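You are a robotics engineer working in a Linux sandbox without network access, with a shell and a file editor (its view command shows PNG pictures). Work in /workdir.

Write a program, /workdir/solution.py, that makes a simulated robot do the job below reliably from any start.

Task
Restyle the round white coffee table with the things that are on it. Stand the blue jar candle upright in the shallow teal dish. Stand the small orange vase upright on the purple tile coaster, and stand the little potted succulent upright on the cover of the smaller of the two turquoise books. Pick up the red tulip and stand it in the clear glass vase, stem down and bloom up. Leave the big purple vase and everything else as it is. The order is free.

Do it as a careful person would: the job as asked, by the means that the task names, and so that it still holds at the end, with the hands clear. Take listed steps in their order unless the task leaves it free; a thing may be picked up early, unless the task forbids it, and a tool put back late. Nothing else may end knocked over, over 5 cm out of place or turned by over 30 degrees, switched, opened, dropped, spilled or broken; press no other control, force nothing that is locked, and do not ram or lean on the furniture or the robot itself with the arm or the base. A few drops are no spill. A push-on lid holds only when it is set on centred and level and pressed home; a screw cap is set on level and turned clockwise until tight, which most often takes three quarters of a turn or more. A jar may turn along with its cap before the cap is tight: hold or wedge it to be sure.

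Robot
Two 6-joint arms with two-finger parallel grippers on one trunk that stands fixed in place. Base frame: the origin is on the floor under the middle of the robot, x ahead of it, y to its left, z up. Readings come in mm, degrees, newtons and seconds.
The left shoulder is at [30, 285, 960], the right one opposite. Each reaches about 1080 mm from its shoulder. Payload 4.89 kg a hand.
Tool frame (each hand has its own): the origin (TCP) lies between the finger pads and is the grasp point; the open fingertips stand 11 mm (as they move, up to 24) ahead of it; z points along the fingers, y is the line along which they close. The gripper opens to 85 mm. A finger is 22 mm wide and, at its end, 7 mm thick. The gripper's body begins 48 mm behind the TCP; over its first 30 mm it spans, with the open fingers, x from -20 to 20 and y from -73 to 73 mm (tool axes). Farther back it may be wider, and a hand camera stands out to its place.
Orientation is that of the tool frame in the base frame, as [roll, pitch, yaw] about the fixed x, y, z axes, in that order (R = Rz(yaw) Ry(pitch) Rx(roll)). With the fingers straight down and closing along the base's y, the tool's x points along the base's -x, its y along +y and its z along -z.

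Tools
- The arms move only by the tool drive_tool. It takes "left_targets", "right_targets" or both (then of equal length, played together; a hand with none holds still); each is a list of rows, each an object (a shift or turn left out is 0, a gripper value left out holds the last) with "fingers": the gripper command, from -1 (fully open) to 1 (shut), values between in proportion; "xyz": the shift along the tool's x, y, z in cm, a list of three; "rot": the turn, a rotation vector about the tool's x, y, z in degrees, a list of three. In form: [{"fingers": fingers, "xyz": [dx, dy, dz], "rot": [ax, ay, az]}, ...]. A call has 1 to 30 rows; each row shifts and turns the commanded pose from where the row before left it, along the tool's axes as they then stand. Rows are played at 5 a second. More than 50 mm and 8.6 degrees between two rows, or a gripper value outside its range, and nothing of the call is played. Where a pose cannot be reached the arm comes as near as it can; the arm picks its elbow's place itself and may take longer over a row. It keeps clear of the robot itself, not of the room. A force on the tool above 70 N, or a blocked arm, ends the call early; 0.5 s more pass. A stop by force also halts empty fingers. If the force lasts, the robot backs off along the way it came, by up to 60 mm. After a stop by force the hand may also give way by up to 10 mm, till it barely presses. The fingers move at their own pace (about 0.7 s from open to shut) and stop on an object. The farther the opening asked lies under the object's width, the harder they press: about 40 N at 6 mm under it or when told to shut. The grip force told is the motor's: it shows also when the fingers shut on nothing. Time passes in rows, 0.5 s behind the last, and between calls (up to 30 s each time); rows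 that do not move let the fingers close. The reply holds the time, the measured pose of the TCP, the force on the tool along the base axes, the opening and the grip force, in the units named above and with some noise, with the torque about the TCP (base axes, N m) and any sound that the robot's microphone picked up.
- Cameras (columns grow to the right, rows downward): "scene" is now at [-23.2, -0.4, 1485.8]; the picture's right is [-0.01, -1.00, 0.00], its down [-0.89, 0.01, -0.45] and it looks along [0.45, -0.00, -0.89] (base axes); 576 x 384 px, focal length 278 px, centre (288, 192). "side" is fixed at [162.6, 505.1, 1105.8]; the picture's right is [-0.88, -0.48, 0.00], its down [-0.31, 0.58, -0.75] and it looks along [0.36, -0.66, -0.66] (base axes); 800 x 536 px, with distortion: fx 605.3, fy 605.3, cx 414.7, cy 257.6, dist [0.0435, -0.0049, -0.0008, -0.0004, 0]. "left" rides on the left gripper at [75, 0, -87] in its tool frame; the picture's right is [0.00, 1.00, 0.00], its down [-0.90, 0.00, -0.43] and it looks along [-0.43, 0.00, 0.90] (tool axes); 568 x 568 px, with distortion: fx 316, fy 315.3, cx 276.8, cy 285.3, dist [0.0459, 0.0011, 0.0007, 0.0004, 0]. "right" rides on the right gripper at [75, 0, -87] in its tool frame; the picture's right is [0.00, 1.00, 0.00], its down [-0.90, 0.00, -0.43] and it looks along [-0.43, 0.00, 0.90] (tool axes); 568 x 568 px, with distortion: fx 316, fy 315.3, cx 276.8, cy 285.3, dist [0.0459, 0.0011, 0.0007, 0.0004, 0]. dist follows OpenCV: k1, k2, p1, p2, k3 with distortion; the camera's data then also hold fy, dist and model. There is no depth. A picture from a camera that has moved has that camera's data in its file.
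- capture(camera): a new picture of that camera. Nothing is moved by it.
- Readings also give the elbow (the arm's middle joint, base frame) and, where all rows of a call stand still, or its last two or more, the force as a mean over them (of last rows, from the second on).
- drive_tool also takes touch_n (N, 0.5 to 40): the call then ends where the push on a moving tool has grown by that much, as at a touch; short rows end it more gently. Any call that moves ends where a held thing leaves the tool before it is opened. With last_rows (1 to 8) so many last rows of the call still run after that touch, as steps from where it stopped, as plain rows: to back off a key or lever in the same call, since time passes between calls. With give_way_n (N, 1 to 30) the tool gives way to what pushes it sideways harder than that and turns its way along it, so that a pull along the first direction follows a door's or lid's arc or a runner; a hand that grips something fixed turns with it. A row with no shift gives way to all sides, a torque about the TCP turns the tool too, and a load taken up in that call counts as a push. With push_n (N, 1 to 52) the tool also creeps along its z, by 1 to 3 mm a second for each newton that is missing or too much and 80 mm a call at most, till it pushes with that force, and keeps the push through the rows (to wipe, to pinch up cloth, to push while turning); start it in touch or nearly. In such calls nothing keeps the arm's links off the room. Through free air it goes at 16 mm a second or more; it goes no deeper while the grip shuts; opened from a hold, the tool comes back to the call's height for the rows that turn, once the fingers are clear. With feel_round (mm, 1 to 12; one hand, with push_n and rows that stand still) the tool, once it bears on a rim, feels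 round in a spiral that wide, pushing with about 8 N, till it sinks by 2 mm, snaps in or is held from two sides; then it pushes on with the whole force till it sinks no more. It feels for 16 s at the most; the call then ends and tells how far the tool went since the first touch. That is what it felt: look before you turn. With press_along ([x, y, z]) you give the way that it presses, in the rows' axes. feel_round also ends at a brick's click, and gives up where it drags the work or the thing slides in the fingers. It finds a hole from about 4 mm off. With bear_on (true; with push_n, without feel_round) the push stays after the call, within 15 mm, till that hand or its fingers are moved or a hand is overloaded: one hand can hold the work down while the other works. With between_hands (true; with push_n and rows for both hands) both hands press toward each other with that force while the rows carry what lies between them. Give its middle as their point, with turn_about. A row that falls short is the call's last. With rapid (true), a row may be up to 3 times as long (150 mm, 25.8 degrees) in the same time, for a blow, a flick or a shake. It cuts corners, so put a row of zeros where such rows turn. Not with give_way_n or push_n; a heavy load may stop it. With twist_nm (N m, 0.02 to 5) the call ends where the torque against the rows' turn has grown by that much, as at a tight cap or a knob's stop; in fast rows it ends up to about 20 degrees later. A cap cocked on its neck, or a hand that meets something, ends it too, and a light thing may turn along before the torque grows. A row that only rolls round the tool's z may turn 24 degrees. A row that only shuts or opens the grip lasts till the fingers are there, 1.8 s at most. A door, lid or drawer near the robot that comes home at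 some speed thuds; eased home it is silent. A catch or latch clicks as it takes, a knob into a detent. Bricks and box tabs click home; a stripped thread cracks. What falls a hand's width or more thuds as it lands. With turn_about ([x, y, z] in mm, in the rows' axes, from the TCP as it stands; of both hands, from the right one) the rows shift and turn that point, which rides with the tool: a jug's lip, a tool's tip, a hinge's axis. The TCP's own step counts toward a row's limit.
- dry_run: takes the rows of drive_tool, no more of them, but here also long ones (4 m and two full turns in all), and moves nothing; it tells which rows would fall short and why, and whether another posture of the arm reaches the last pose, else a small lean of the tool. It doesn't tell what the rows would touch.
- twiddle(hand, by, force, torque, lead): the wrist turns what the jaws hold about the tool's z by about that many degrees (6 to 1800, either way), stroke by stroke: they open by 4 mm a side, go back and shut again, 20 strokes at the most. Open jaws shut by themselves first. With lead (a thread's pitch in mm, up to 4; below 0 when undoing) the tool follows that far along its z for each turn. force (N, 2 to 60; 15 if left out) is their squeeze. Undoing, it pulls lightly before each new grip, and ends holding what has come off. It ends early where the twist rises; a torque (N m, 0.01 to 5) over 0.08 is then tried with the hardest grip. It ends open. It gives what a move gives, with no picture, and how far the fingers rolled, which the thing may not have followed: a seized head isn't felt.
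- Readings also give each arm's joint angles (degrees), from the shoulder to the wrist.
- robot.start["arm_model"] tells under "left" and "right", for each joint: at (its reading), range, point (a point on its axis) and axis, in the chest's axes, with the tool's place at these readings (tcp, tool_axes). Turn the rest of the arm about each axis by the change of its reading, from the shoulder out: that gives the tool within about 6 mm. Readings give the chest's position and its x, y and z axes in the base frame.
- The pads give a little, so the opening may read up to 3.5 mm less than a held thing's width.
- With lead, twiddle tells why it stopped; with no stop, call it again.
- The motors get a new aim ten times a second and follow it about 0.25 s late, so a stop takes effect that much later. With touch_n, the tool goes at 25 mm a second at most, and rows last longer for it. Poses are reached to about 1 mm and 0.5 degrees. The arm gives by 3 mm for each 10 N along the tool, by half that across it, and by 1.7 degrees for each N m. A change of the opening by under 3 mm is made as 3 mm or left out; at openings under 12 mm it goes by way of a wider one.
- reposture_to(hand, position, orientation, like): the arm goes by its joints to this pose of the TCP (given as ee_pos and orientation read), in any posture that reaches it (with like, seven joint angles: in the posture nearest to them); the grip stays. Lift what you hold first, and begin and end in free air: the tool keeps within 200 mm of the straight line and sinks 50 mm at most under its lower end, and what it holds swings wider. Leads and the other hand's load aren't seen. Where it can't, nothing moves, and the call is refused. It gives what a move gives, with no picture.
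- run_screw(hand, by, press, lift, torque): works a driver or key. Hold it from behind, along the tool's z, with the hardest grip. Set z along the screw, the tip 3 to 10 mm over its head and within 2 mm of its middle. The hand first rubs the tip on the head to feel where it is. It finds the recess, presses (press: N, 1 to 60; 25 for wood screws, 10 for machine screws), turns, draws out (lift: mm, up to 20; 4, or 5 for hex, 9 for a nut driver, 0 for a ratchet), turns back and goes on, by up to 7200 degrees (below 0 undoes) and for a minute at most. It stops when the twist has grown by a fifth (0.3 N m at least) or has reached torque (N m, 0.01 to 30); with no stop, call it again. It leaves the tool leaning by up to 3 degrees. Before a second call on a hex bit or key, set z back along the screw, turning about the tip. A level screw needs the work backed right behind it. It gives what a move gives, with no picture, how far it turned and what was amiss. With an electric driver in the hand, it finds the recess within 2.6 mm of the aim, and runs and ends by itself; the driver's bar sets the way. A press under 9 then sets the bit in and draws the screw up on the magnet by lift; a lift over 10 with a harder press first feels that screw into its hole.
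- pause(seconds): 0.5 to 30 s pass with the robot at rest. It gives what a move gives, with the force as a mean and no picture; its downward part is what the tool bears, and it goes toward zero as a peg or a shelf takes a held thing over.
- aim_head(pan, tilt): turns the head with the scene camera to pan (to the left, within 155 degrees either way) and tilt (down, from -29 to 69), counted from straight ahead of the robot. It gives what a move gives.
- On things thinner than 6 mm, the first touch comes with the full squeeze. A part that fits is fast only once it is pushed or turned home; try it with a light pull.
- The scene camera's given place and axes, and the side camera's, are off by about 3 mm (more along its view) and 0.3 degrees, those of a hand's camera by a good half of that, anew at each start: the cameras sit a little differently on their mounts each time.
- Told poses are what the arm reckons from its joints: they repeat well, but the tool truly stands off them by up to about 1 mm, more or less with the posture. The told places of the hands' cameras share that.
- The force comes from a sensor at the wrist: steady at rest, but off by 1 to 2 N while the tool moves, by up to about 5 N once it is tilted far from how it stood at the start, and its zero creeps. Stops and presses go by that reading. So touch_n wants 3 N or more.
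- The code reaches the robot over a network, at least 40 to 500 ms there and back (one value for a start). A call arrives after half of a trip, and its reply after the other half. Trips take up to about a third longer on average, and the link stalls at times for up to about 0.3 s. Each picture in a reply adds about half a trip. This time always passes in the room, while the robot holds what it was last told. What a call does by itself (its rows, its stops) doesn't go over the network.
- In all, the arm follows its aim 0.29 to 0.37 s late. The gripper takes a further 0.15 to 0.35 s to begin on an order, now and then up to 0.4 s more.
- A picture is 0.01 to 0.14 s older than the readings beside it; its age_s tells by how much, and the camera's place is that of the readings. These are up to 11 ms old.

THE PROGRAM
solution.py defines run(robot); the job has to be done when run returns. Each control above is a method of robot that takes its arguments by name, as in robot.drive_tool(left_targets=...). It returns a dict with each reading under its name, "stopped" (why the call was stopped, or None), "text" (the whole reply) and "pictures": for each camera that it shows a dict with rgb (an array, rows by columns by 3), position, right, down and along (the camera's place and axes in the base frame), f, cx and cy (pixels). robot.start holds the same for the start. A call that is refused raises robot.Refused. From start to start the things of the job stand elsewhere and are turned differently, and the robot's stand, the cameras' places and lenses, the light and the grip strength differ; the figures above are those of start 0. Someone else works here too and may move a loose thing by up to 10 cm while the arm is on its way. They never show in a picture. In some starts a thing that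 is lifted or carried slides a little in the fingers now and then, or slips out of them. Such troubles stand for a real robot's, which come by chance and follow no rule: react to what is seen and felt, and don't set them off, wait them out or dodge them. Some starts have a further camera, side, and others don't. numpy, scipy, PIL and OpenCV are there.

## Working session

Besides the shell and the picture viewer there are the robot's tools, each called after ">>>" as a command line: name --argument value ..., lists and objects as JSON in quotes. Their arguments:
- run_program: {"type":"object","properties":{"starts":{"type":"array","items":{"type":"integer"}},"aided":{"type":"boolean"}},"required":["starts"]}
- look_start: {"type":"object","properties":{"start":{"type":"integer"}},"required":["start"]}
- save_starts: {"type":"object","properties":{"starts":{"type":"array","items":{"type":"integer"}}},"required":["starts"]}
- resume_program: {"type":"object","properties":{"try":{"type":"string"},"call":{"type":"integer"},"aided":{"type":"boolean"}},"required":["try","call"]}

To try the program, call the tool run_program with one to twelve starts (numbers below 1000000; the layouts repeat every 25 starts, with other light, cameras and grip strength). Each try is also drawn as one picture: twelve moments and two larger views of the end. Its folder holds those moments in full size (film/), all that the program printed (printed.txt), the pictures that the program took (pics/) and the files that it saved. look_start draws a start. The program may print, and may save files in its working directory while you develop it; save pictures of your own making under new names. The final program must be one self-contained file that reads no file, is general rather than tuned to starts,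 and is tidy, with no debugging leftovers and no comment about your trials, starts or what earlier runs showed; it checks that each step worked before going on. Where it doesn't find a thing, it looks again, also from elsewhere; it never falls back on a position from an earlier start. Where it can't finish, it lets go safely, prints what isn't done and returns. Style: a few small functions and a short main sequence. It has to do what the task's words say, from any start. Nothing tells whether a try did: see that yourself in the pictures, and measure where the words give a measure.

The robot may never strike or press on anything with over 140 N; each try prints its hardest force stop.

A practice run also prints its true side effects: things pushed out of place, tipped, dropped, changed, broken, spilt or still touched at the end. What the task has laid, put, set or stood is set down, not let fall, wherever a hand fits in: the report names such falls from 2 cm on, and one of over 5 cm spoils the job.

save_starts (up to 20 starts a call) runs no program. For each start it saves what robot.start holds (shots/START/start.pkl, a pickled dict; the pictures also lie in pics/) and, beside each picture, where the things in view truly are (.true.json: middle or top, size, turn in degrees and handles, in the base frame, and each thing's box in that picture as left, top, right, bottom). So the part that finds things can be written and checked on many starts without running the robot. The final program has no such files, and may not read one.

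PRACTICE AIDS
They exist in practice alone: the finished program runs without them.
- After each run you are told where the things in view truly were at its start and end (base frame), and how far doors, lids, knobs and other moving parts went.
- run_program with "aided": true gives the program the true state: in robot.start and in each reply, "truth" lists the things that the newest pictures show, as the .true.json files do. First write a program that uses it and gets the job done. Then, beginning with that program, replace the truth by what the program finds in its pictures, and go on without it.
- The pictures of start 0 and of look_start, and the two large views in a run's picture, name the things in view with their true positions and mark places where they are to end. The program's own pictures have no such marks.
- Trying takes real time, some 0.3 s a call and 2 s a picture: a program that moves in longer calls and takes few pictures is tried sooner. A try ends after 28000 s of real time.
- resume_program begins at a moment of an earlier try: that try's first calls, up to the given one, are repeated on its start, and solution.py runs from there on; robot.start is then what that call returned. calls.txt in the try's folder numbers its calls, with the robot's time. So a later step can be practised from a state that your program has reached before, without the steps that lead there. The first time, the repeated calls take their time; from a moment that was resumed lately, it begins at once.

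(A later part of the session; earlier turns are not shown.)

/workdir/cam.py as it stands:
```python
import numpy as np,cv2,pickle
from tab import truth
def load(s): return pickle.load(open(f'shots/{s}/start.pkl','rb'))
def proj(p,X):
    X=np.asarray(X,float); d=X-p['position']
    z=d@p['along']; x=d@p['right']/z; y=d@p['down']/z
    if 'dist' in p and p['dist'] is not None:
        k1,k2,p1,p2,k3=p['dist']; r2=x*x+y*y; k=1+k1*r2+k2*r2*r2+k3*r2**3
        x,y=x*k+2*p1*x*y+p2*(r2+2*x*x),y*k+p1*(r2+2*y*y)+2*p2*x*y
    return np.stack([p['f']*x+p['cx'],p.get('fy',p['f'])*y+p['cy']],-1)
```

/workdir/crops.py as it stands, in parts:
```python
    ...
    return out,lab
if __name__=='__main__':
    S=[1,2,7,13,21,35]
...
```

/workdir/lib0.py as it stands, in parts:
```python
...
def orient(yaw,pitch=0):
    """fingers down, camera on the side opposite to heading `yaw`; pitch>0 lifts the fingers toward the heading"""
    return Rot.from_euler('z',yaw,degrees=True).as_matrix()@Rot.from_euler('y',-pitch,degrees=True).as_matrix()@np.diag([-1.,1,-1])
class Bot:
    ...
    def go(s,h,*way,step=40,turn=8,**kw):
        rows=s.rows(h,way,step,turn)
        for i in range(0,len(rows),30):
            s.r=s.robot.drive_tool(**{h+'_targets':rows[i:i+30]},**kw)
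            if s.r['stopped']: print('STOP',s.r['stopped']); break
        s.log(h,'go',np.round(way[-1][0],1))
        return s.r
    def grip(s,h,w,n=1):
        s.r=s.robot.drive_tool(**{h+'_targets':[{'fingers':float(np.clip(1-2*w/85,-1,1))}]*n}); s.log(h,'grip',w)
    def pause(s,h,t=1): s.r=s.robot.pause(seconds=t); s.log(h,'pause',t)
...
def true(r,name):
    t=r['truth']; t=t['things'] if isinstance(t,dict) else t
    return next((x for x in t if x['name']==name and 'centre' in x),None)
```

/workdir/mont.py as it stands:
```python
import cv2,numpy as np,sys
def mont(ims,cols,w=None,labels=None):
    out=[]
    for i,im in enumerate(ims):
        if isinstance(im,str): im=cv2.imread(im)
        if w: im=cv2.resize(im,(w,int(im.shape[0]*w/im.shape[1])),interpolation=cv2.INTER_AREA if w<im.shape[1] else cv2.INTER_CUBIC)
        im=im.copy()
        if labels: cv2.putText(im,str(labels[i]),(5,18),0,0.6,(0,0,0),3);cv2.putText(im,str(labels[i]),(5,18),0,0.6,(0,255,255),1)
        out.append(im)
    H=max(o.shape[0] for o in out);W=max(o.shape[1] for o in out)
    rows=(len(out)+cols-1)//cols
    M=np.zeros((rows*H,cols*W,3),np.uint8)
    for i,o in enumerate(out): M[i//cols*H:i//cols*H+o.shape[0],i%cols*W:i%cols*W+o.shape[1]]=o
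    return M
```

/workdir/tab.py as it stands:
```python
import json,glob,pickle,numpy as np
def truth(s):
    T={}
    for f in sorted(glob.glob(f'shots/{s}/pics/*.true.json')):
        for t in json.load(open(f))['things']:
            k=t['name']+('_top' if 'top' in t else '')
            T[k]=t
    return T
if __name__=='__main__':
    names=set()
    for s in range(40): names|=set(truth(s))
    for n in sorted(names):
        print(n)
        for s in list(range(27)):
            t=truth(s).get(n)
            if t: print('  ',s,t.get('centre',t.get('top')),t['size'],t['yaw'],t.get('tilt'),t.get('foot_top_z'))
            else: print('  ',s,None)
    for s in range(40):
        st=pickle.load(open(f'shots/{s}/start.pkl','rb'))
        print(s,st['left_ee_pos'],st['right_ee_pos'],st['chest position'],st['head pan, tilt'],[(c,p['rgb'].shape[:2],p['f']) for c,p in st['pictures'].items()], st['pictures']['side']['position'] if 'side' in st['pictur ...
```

View /workdir/v/a.png

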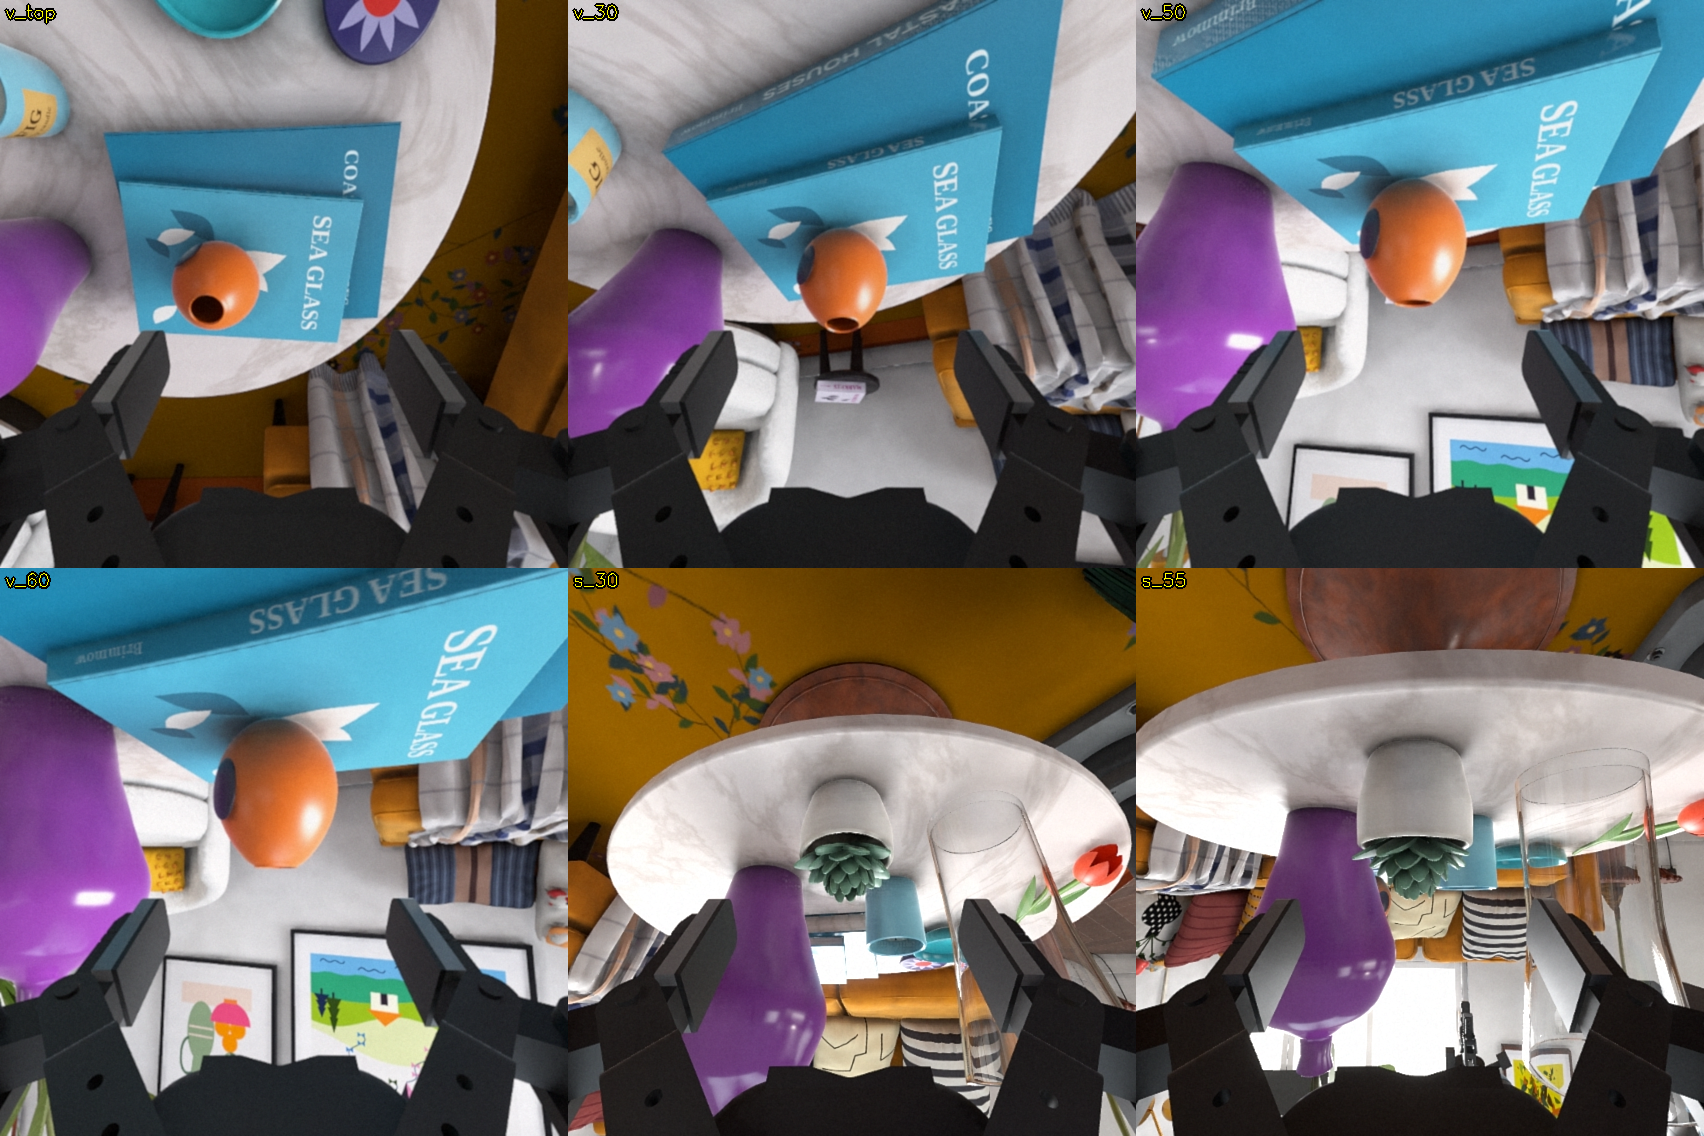

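View /workdir/runs/003_start0/film.png

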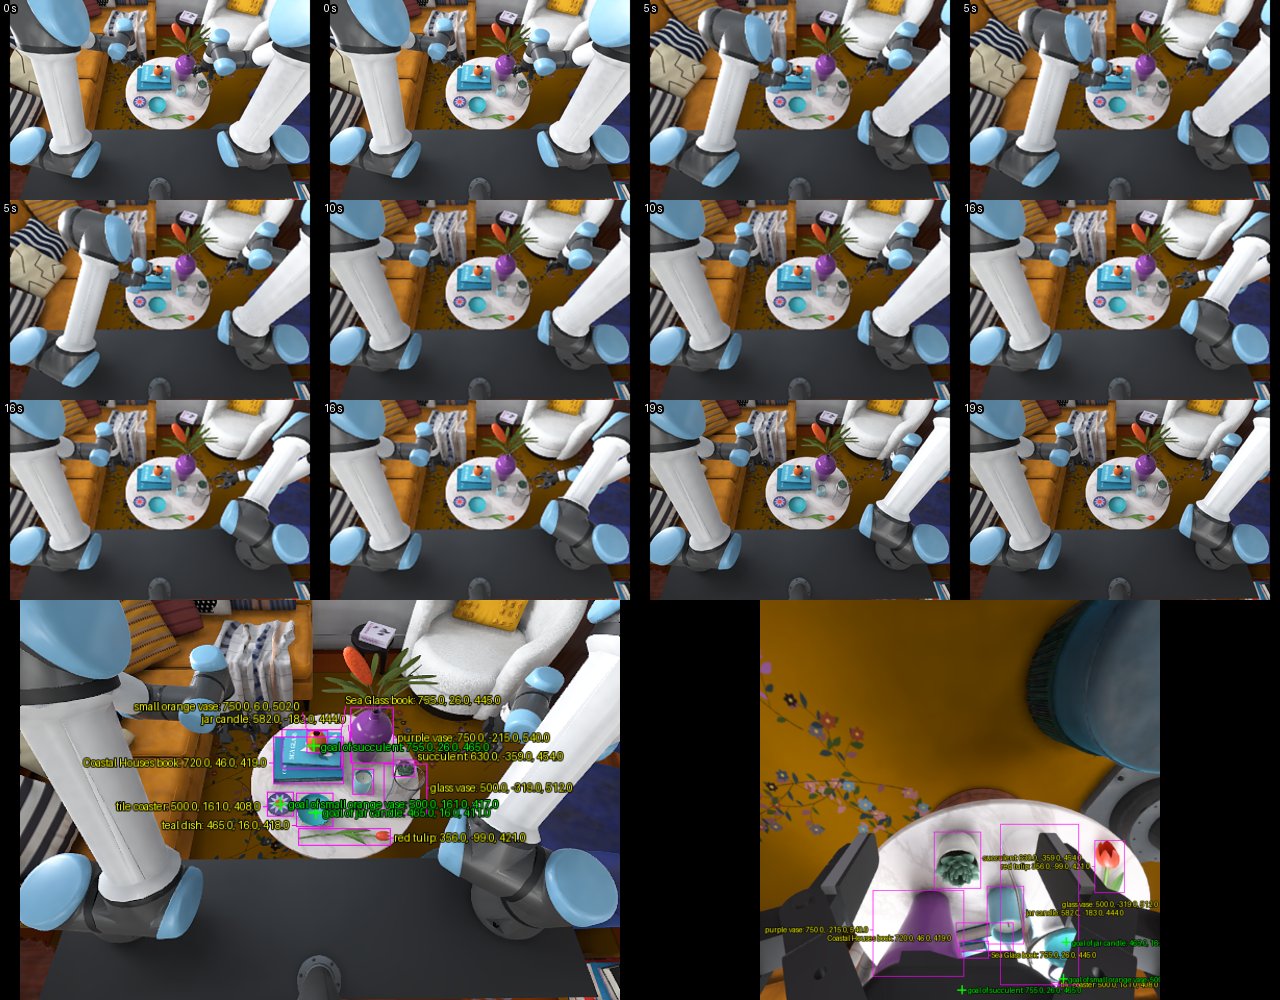

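```bash
cd /workdir; cat > prof.py <<'E'
from cam import *
from mont import *
def plane_view(p,c,z0,z1,hw,k=4):
    d=np.array(c[:2])-p['position'][:2]; d/=np.linalg.norm(d); r=np.array([d[1],-d[0],0])
    u=np.arange(-hw,hw,1/k); z=np.arange(z1,z0,-1/k)
    X=np.array([c[0],c[1],0])+u[None,:,None]*r+z[:,None,None]*np.array([0,0,1.])
    uv=proj(p,X).astype(np.float32)
    im=cv2.remap(p['rgb'][...,::-1].copy(),uv[...,0],uv[...,1],cv2.INTER_CUBIC)
    raw=im.copy()
    for a in range(-hw,hw,10):
        for zz in range(z0,z1,10): cv2.circle(im,(int((a+hw)*k),int((z1-zz)*k)),1,(0,255,255) if a else (0,0,255),-1)
    for zz in range(z0,z1,10): cv2.putText(im,str(zz),(0,int((z1-zz)*k)),0,.4,(0,0,0),1)
    return im,raw
if __name__=='__main__':
    L=lambda n:pickle.load(open(f'runs/003_start0/{n}.pkl','rb'))[0]
    a,ra=plane_view(L('v_60'),[750,6],434,564,60,6)
    b,rb=plane_view(L('s_55'),[630,-359],382,512,60,6)
    print(L('v_60')['position'],L('s_55')['position'])
    cv2.imwrite('v/a.png',mont([a,b],2))
    m=ra[...,2].astype(float)-ra[...,0]
    for i in range(60,700,24):
        r=np.where(m[i]>10)[0]; r=r[(r>60)&(r<660)]
        if len(r): print(564-i/6-454, round(r[0]/6-60,1), round(r[-1]/6-60,1))
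E
python3 prof.py
```

```text
[542.9  81.8 558.4] [ 608.7 -583.1  509.1]
96.0 -16.7 17.0
92.0 -22.2 22.3
88.0 -25.8 25.8
84.0 -29.3 29.3
80.0 -32.2 32.0
76.0 -34.5 34.5
72.0 -36.8 36.7
68.0 -38.8 38.7
64.0 -40.7 39.8
60.0 -42.0 34.7
56.0 -43.0 32.5
52.0 -44.0 31.3
48.0 -44.5 30.5
44.0 -45.0 30.0
40.0 -45.2 29.8
36.0 -45.3 29.7
32.0 -44.5 29.8
28.0 -42.0 30.0
24.0 -40.5 30.7
20.0 -39.2 32.5
16.0 -37.3 37.2
12.0 -35.3 35.0
8.0 -32.8 32.7
4.0 -37.0 29.3
0.0 -46.0 23.0
-4.0 -43.5 14.0
```

View /workdir/v/a.png

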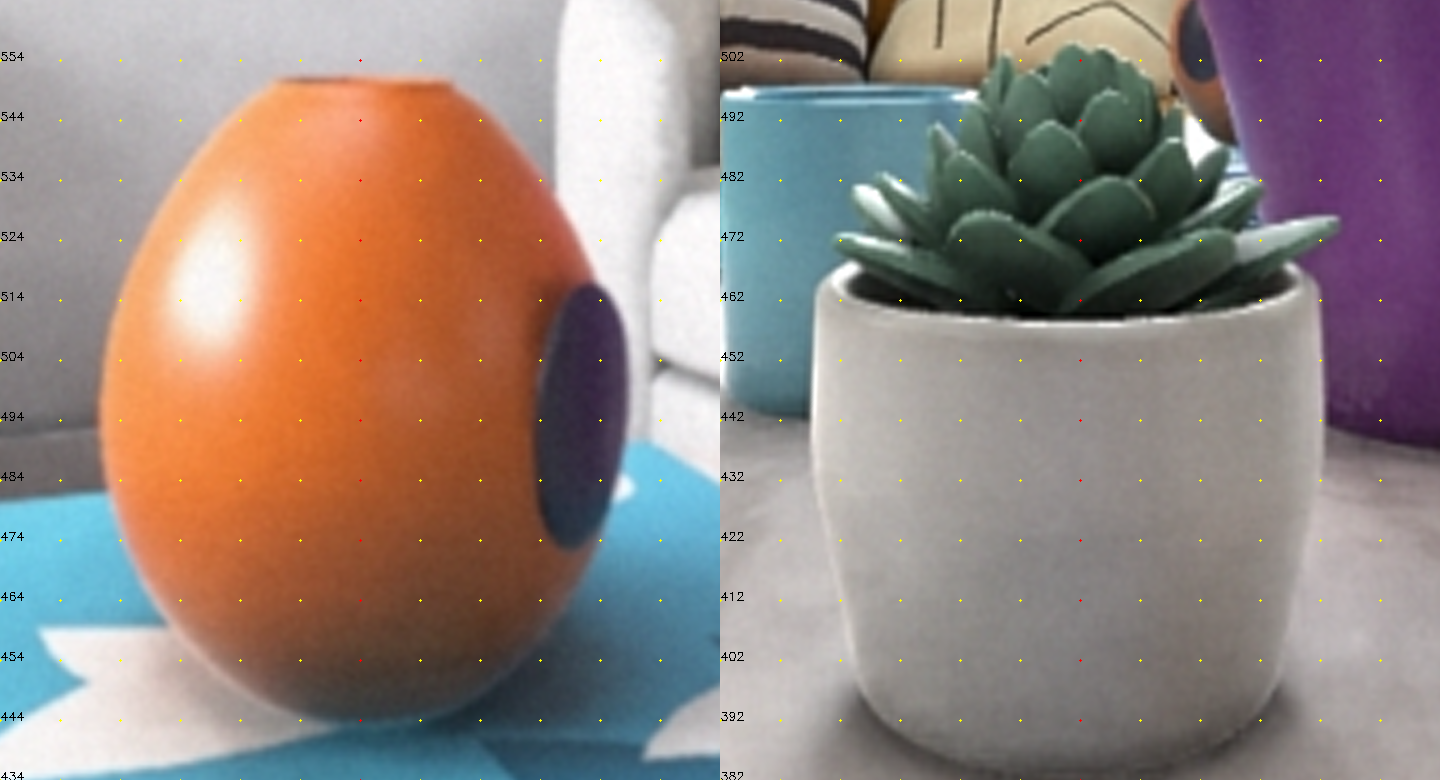

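```bash
cd /workdir
cat > e2.py <<'E'
def show(b,cam,name,tag):
    r=b.robot.capture(camera=cam); t=true(r,name); print('   TRUE',tag,t and (t['centre'],t['tilt'],t['yaw']))
def run(robot):
    b=Bot(robot)
    V=np.array(true(robot.start,'small orange vase')['centre']); S=np.array(true(robot.start,'succulent')['centre'])
    V[2]=494
    R=orient(-50,35); a=R[:,2]
    b.go('left',(V-a*130,R)); b.go('left',(V-a*50,R)); b.go('left',(V-a*50,R)); b.pause('left'); show(b,'left','small orange vase','pre')
    for d in [35,30,25,20,16,12,8,4,0]:
        b.go('left',(V-a*d,R),step=2); show(b,'side','small orange vase',d)
    show(b,'left','small orange vase','in')
    b.grip('left',0,2); show(b,'left','small orange vase','grip')
    b.go('left',(V+[0,0,20],R),step=5); b.pause('left',2); show(b,'left','small orange vase','lift')
    b.go('left',(V+[0,0,0],R),step=5); b.pause('left'); b.grip('left',85,2); show(b,'left','small orange vase','open')
    for d in [5,10,15,20,30,50]:
        b.go('left',(V-a*d,R),step=2); show(b,'side','small orange vase',d)
    b.go('left',(V-a*200,R))
    b.go('right',([500,-450,800],None),([560,-560,700],orient(70,0)))
    S[2]=445; R=orient(90,35); a=R[:,2]
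    b.go('right',(S-a*130,R)); b.go('right',(S-a*60,R));b.go('right',(S-a*60,R)); b.pause('right'); show(b,'right','succulent','pre')
    for d in [40,30,25,20,16,12,8,4,0]:
        b.go('right',(S-a*d,R),step=2); show(b,'side','succulent',d)
    show(b,'right','succulent','in')
    b.grip('right',0,2); show(b,'right','succulent','grip')
    b.go('right',(S+[0,0,20],R),step=5); b.pause('right',2); show(b,'right','succulent','lift')
    b.go('right',(S+[0,0,0],R),step=5); b.pause('right'); b.grip('right',85,2); show(b,'right','succulent','open')
    for d in [5,10,15,20,30,50]:
        b.go('right',(S-a*d,R),step=2); show(b,'side','succulent',d)
    b.go('right',(S-a*200,R))
E
cat lib0.py e2.py > solution.py
```

```text
(no output)
```

>>> run_program --starts '[0]' --aided true

```text
start 0: the program ran to its end; ended at 92 s after 93 calls; force stops 0; side effects: none; picture: runs/004_start0/film.png
truly, at the start (base frame, mm): jar candle middle [582.0, -183.0, 444.0], turned 110.0 degrees; teal dish middle [465.0, 16.0, 418.0], turned -90.0 degrees; small orange vase middle [750.0, 6.0, 502.0], turned -90.0 degrees; tile coaster middle [500.0, 161.0, 408.0], turned -90.0 degrees; succulent middle [630.0, -359.0, 454.0], turned -90.0 degrees; Sea Glass book middle [755.0, 26.0, 445.0], turned -94.0 degrees; red tulip middle [356.0, -99.0, 421.0], turned -90.0 degrees; glass vase top [500.0, -319.0, 414.0], turned -90.0 degrees; flowering branch middle [753.0, -193.0, 676.0], turned -90.0 degrees; glass vase middle [500.0, -319.0, 512.0], turned -90.0 degrees; purple vase middle [750.0, -215.0, 540.0], turned -90.0 degrees; Coastal Houses book middle [720.0, 46.0, 419.0], turned -88.0 degrees
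truly, at the end (base frame, mm): jar candle middle [582.0, -183.0, 444.0], turned 110.0 degrees; teal dish middle [465.0, 16.0, 418.0], turned -90.0 degrees; small orange vase middle [752.0, 4.0, 502.0], turned -90.0 degrees; tile coaster middle [500.0, 161.0, 408.0], turned -90.0 degrees; succulent middle [630.0, -350.0, 454.0], turned -92.0 degrees; Sea Glass book middle [755.0, 26.0, 445.0], turned -94.0 degrees; red tulip middle [356.0, -99.0, 421.0], turned -90.0 degrees; glass vase middle [500.0, -319.0, 512.0], turned -90.0 degrees; Coastal Houses book middle [720.0, 46.0, 419.0], turned -88.0 degrees; purple vase middle [750.0, -215.0, 540.0], turned -90.0 degrees; flowering branch middle [753.0, -193.0, 676.0], turned -90.0 degrees; coffee table middle [630.0, -75.0, 205.0], turned -90.0 degrees
, 35.1, -89.8] F [-1.2, -9.0, 16.2] T [0.27, 0.11, 0.11] w 85.0 0.0 
   TRUE 4 ([631.0, -358.0, 454.0], 0, -90.0)
67.2 right go [ 630. -359.  445.] | at [631.7, -362.8, 452.4] [-179.5, 34.5, -89.9] F [-3.2, -13.8, 35.7] T [0.14, 0.04, 0.06] w 85.0 0.1 
   TRUE 0 ([632.0, -357.0, 454.0], 0, -90.0)
   TRUE in ([632.0, -357.0, 454.0], 0, -90.0)
69.6 right grip 0 | at [631.4, -362.1, 452.4] [-179.8, 34.5, -90.0] F [-2.7, -13.3, 35.9] T [0.22, 0.07, 0.14] w 81.2 39.7 
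   TRUE grip ([632.0, -357.0, 454.0], 0, -90.0)
71.0 right go [ 630. -359.  465.] | at [629.0, -354.3, 452.7] [179.9, 34.7, -89.9] F [3.8, -3.8, 2.9] T [0.15, 0.01, 0.11] w 81.2 39.5 
73.6 right pause 2 | at [629.0, -354.2, 452.7] [179.9, 34.7, -89.9] F [3.8, -3.6, 3.3] T [0.17, -0.01, 0.12] w 81.2 39.3 
   TRUE lift ([629.0, -348.0, 455.0], 0, -90.0)
74.8 right go [ 630. -359.  445.] | at [629.1, -355.3, 452.8] [179.7, 35.7, -89.9] F [-3.1, 10.6, 29.7] T [0.12, 0.11, 0.18] w 81.2 39.5 
76.4 right pause 1 | at [629.2, -355.5, 452.8] [179.8, 35.7, -89.9] F [-2.7, 9.8, 29.2] T [0.07, 0.1, 0.2] w 81.2 40.2 
78.8 right grip 85 | at [629.2, -355.5, 452.7] [179.9, 35.5, -89.8] F [2.3, -0.7, -1.8] T [0.2, 0.27, 0.16] w 85.0 0.0 
   TRUE open ([629.0, -349.0, 454.0], 0, -89.0)
80.4 right go [ 630.  -361.9  449.1] | at [631.8, -366.8, 450.6] [179.8, 34.4, -90.2] F [0.7, -1.0, 28.7] T [-0.29, 0.3, 0.16] w 85.0 0.5 
   TRUE 5 ([630.0, -355.0, 457.0], 6, -89.0)
81.7 right go [ 630.  -364.7  453.2] | at [630.6, -364.3, 450.8] [179.7, 34.7, -90.3] F [2.1, -0.8, 24.2] T [-0.22, 0.29, 0.16] w 85.0 0.1 
   TRUE 10 ([630.0, -354.0, 457.0], 5, -89.0)
83.3 right go [ 630.  -367.6  457.3] | at [627.2, -365.4, 449.0] [179.4, 35.7, -90.4] F [3.0, -1.0, -1.8] T [0.25, 0.32, 0.22] w 85.0 0.4 
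   TRUE 15 ([630.0, -350.0, 454.0], 0, -92.0)
85.5 right go [ 630.  -370.5  461.4] | at [630.1, -370.6, 461.2] [-179.9, 35.4, -89.5] F [2.6, -1.1, -1.9] T [0.28, 0.31, 0.18] w 85.0 0.1 
   TRUE 20 ([630.0, -350.0, 454.0], 0, -92.0)
87.6 right go [ 630.  -376.2  469.6] | at [629.4, -376.8, 469.3] [-179.9, 34.9, -90.0] F [2.4, -1.3, -1.3] T [0.23, 0.28, 0.16] w 85.0 0.0 
   TRUE 30 ([630.0, -350.0, 454.0], 0, -92.0)
90.4 right go [ 630.  -387.7  486. ] | at [630.4, -387.7, 486.5] [180.0, 34.9, -90.1] F [2.5, -1.2, -1.8] T [0.26, 0.29, 0.17] w 85.0 0.0 
   TRUE 50 ([630.0, -350.0, 454.0], 0, -92.0)
92.2 right go [ 630.  -473.7  608.8] | at [630.2, -473.3, 608.8] [-179.9, 34.9, -90.1] F [2.3, -0.6, -2.0] T [0.22, 0.27, 0.15] w 85.0 0.0
```

```bash
cd /workdir; cat > pp.sh <<'E'
#!/bin/bash
sed 's/\.0\([],)]\)/\1/g; s/, /,/g' "$@"
E
chmod +x pp.sh; ./pp.sh runs/004_start0/printed.txt | head -66 | awk '/TRUE/{printf "%s",$0; next}{printf "\n%s",$0}' | sed 's/ T \[[^]]*\]//'
```

```text
2.3 left go [702.1  63.1 600.5] | at [702,63.7,600.5] [179.8,34.8,129.9] F [0.1,0.1,1.6] w 85.0 0.1 
3.6 left go [731.6  28.  535. ] | at [731.8,27.9,534.8] [-179.5,35.1,130.3] F [-0.1,0,1.8] w 85.0 0.0 
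4.5 left go [731.6  28.  535. ] | at [731.8,27.9,534.9] [179.6,35.1,129.8] F [0.1,0,1.4] w 85.0 0.1 
6.1 left pause 1 | at [731.8,27.9,534.9] [179.6,35.1,129.8] F [0.2,0,1.6] w 85.0 0.1    TRUE pre ([750,6,502],0,-90)
8.5 left go [737.1  21.4 522.7] | at [737.2,20.8,522.5] [-179.9,34.8,130.1] F [0.1,-0.1,1.1] w 85.0 0.0    TRUE 35 ([750,6,502],0,-90)
9.9 left go [738.9  19.2 518.6] | at [739.1,18.9,519.3] [-179.9,35.3,130] F [0.1,0,1.4] w 85.0 0.0    TRUE 30 ([750,6,502],0,-90)
11.4 left go [740.8  17.  514.5] | at [740,17.1,514.1] [-179.9,35.3,130] F [0.1,-0.1,1.7] w 85.0 0.0    TRUE 25 ([750,6,502],0,-90)
12.8 left go [742.6  14.8 510.4] | at [743.1,14.7,509.8] [-179.9,34.6,130.1] F [0.4,-0.2,1.3] w 85.0 0.1    TRUE 20 ([750,6,502],0,-90)
14.1 left go [744.1  13.  507.1] | at [743.8,12.6,507.5] [179.6,35,129.8] F [0.2,0.1,1.4] w 85.0 0.0    TRUE 16 ([750,6,502],0,-90)
15.7 left go [745.6  11.3 503.8] | at [745.6,11.7,504] [-179.9,35.3,130] F [0.3,0,1.6] w 85.0 0.1    TRUE 12 ([750,6,502],0,-90)
17.1 left go [747.1   9.5 500.6] | at [747.5,10,500.4] [-179.9,34.6,130.1] F [0.2,-0.1,1.6] w 85.0 0.0    TRUE 8 ([750,6,502],0,-90)
18.3 left go [748.5   7.8 497.3] | at [748.5,7.9,498.2] [180,35.3,130] F [-0.4,-0.2,3.6] w 85.0 0.1    TRUE 4 ([750,6,502],0,-90)
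19.8 left go [750.   6. 494.] | at [749.9,6.6,498.1] [179.8,34.9,130] F [-2,2.7,11.9] w 85.0 0.1    TRUE 0 ([751,4,502],0,-90)   TRUE in ([751,4,502],0,-90)
22.2 left grip 0 | at [749.8,6.2,498.3] [-179.9,34.9,130] F [-2.1,0.6,12.2] w 83.3 39.4    TRUE grip ([752,4,502],0,-90)
23.8 left go [750.   6. 514.] | at [750.1,5.3,508.6] [-179.9,34.9,130] F [0,-0.2,-0.8] w 83.3 39.5 
26.4 left pause 2 | at [750.1,5.4,508.5] [-179.9,34.9,130] F [0.2,0.1,-0.8] w 83.3 39.2    TRUE lift ([752,3,512],0,-90)
27.9 left go [750.   6. 494.] | at [750.5,5.9,498.4] [-179.8,35.1,130] F [-1.9,0.7,8.7] w 83.3 39.9 
29.4 left pause 1 | at [750.6,5.9,498.4] [-179.8,35.1,130] F [-1.8,0.3,8.5] w 83.3 38.9 
30.9 left grip 85 | at [750.6,6,498.4] [-179.8,35.1,130] F [0.1,-0.1,1.5] w 85.0 0.1    TRUE open ([752,4,502],0,-90)
32.2 left go [748.2   8.2 498.1] | at [748.5,8.3,497.7] [179.6,34.8,129.6] F [1,-0.2,9.2] w 85.0 0.0    TRUE 5 ([751,5,502],1,-90)
33.6 left go [746.3  10.4 502.2] | at [745.1,10.4,498.4] [-180,35.1,130.4] F [0.6,-0.3,1] w 85.0 0.1    TRUE 10 ([752,4,502],0,-90)
35.5 left go [744.5  12.6 506.3] | at [745.1,12.3,506.3] [-180,35.1,129.9] F [0.4,-0.2,1.3] w 85.0 0.0    TRUE 15 ([752,4,502],0,-90)
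36.9 left go [742.6  14.8 510.4] | at [742.2,15.3,510] [-180,35.1,129.9] F [0.2,-0.3,1.2] w 85.0 0.0    TRUE 20 ([752,4,502],0,-90)
38.7 left go [738.9  19.2 518.6] | at [739.1,18.5,518.7] [-180,35.1,129.9] F [0.7,-0.3,1.1] w 85.0 0.0    TRUE 30 ([752,4,502],0,-90)
41.8 left go [731.6  28.  535. ] | at [731.4,28,534.4] [-180,34.6,130.4] F [0.3,-0.5,1.3] w 85.0 0.1    TRUE 50 ([752,4,502],0,-90)
43.4 left go [676.3  93.9 657.8] | at [676.6,94.4,658.1] [179.7,35,129.8] F [0.6,-0.2,1] w 85.0 0.0 
46.9 right go [ 560 -560  700] | at [560.3,-560.3,700.5] [-180,0.2,-110.1] F [-0.4,-0.1,0.4] w 85.0 0.0 
48.8 right go [ 630.  -433.6  551.5] | at [629.7,-433.9,550.3] [179.9,34.6,-89.9] F [2.5,-1.2,-1.6] w 85.0 0.1 
49.9 right go [ 630.  -393.4  494.1] | at [629.8,-392.9,494.7] [180,35.1,-90] F [1.9,-1.2,-1.5] w 85.0 0.0 
50.8 right go [ 630.  -393.4  494.1] | at [629.9,-393.1,493.4] [-179.9,35.1,-90] F [1.5,-1.1,-1.6] w 85.0 0.1 
52.4 right pause 1 | at [629.8,-393.2,493.5] [-179.9,35.1,-90] F [1.8,-1,-1.8] w 85.0 0.2    TRUE pre ([630,-359,454],0,-90)
55.2 right go [ 630.  -381.9  477.8] | at [629.5,-382.9,478.7] [-179.9,35.1,-90] F [2.3,-1.2,-1.5] w 85.0 0.1    TRUE 40 ([630,-359,454],0,-90)
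57.2 right go [ 630.  -376.2  469.6] | at [630.8,-376.6,468.4] [180,35.1,-90] F [2.3,-1.1,-1.9] w 85.0 0.0    TRUE 30 ([630,-359,454],0,-90)
58.6 right go [ 630.  -373.3  465.5] | at [629.6,-373.3,466.4] [-179.9,35.1,-90] F [2.6,-1.6,-1.5] w 85.0 0.0    TRUE 25 ([630,-359,454],0,-90)
60.1 right go [ 630.  -370.5  461.4] | at [629.9,-370.6,460.9] [179.5,34.6,-90.4] F [2,-0.9,-1.5] w 85.0 0.1    TRUE 20 ([630,-359,454],0,-90)
61.3 right go [ 630.  -368.2  458.1] | at [629.7,-367.6,457.8] [-179.9,35.1,-90] F [2.4,-1.1,-1.7] w 85.0 0.0    TRUE 16 ([630,-359,454],0,-90)
62.5 right go [ 630.  -365.9  454.8] | at [630.6,-366.8,455.4] [-180,35.1,-89.5] F [2,-1.4,-1.7] w 85.0 0.1    TRUE 12 ([630,-359,454],0,-90)
64.0 right go [ 630.  -363.6  451.6] | at [629.8,-364.5,453.2] [-179.7,35.1,-90] F [0,-3.8,3.5] w 85.0 0.0    TRUE 8 ([630,-359,455],0,-90)
```

```bash
cd /workdir
cat > carve.py <<'E'
from cam import *
from mont import *
gx,gy,gz=np.meshgrid(np.arange(-160,161,5),np.arange(-240,241,5),np.arange(660,980,5),indexing='ij')
G=np.stack([gx,gy,gz],-1).reshape(-1,3).astype(float)
hit=np.zeros(len(G));tot=np.zeros(len(G))
for s in range(40):
    st=load(s);T=truth(s);P=np.array(T['purple vase']['centre']);P[2]=0
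    for c in ['side','scene']:
        p=st['pictures'][c];hsv=cv2.cvtColor(p['rgb'],cv2.COLOR_RGB2HSV).astype(int)
        h,sa,v=hsv[...,0]*2,hsv[...,1],hsv[...,2]
        m=((h>55)&(h<110)&(sa>60))|((h<24)&(sa>130)&(v>130))
        m=cv2.dilate(m.astype(np.uint8),np.ones((5,5) if c=='side' else (3,3)))
        uv=np.round(proj(p,G+P)).astype(int);H,W=m.shape
        ok=(uv[:,0]>=0)&(uv[:,0]<W)&(uv[:,1]>=0)&(uv[:,1]<H)
        w=1 if c=='side' else .25
        tot[ok]+=w;hit[ok]+=w*m[uv[ok,1],uv[ok,0]]
f=(hit/np.maximum(tot,1)).reshape(gx.shape)
ims=[(np.clip((f.max(a)-.5)*2.2,0,1)*255).astype(np.uint8) for a in range(3)]
ims=[cv2.resize(cv2.cvtColor(i,cv2.COLOR_GRAY2BGR),None,fx=6,fy=6,interpolation=0) for i in [ims[0].T[::-1],ims[1].T[::-1],ims[2]]]
cv2.imwrite('v/a.png',mont(ims,3,None,['y(-240..240) z(660..980)','x(-160..160) z','y right, x down']))
O=G[f.reshape(-1)>.78]
for y in range(-180,220,30):
    o=O[(O[:,1]>=y)&(O[:,1]<y+30)]
    if len(o): print(y,o[:,0].min(),o[:,0].max(),o[:,2].min(),o[:,2].max())
# top-down plan at seat height
st=load(17);p=st['pictures']['scene'];T=truth(17);P=np.array(T['purple vase']['centre'])
x,y=np.meshgrid(np.arange(1000,-1000,-4),np.arange(1300,-1300,-4),indexing='ij')
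out=[]
for s in [19,22]:
    st=load(s);p=st['pictures']['scene'];T=truth(s);P=np.array(T['purple vase']['centre'])
    X=np.stack([x+P[0]-120,y+P[1]+140,x*0+402],-1);uv=proj(p,X).astype(np.float32)
    im=cv2.remap(p['rgb'][...,::-1].copy(),uv[...,0],uv[...,1],cv2.INTER_CUBIC)
    for r in (400,600,800): cv2.circle(im,(325,250),r//4,(0,255,0),1)
    out.append(im)
from prof import plane_view
L=lambda n:pickle.load(open(f'runs/003_start0/{n}.pkl','rb'))[0]
out.append(plane_view(L('s_55'),[750,-215],382,702,110,1.55)[0]); out.append(plane_view(L('s_55'),[500,-319],382,702,110,1.55)[0])
cv2.imwrite('v/b.png',np.hstack([o[:496] for o in out]))
E
python3 carve.py
```

```text
-90 -25.0 -15.0 890.0 910.0
-60 -40.0 55.0 865.0 940.0
-30 -45.0 0.0 870.0 940.0
0 -30.0 -30.0 865.0 885.0
30 -20.0 60.0 830.0 865.0
60 -25.0 30.0 830.0 905.0
90 -25.0 35.0 835.0 930.0
120 -20.0 25.0 815.0 935.0
150 0.0 40.0 735.0 820.0
```

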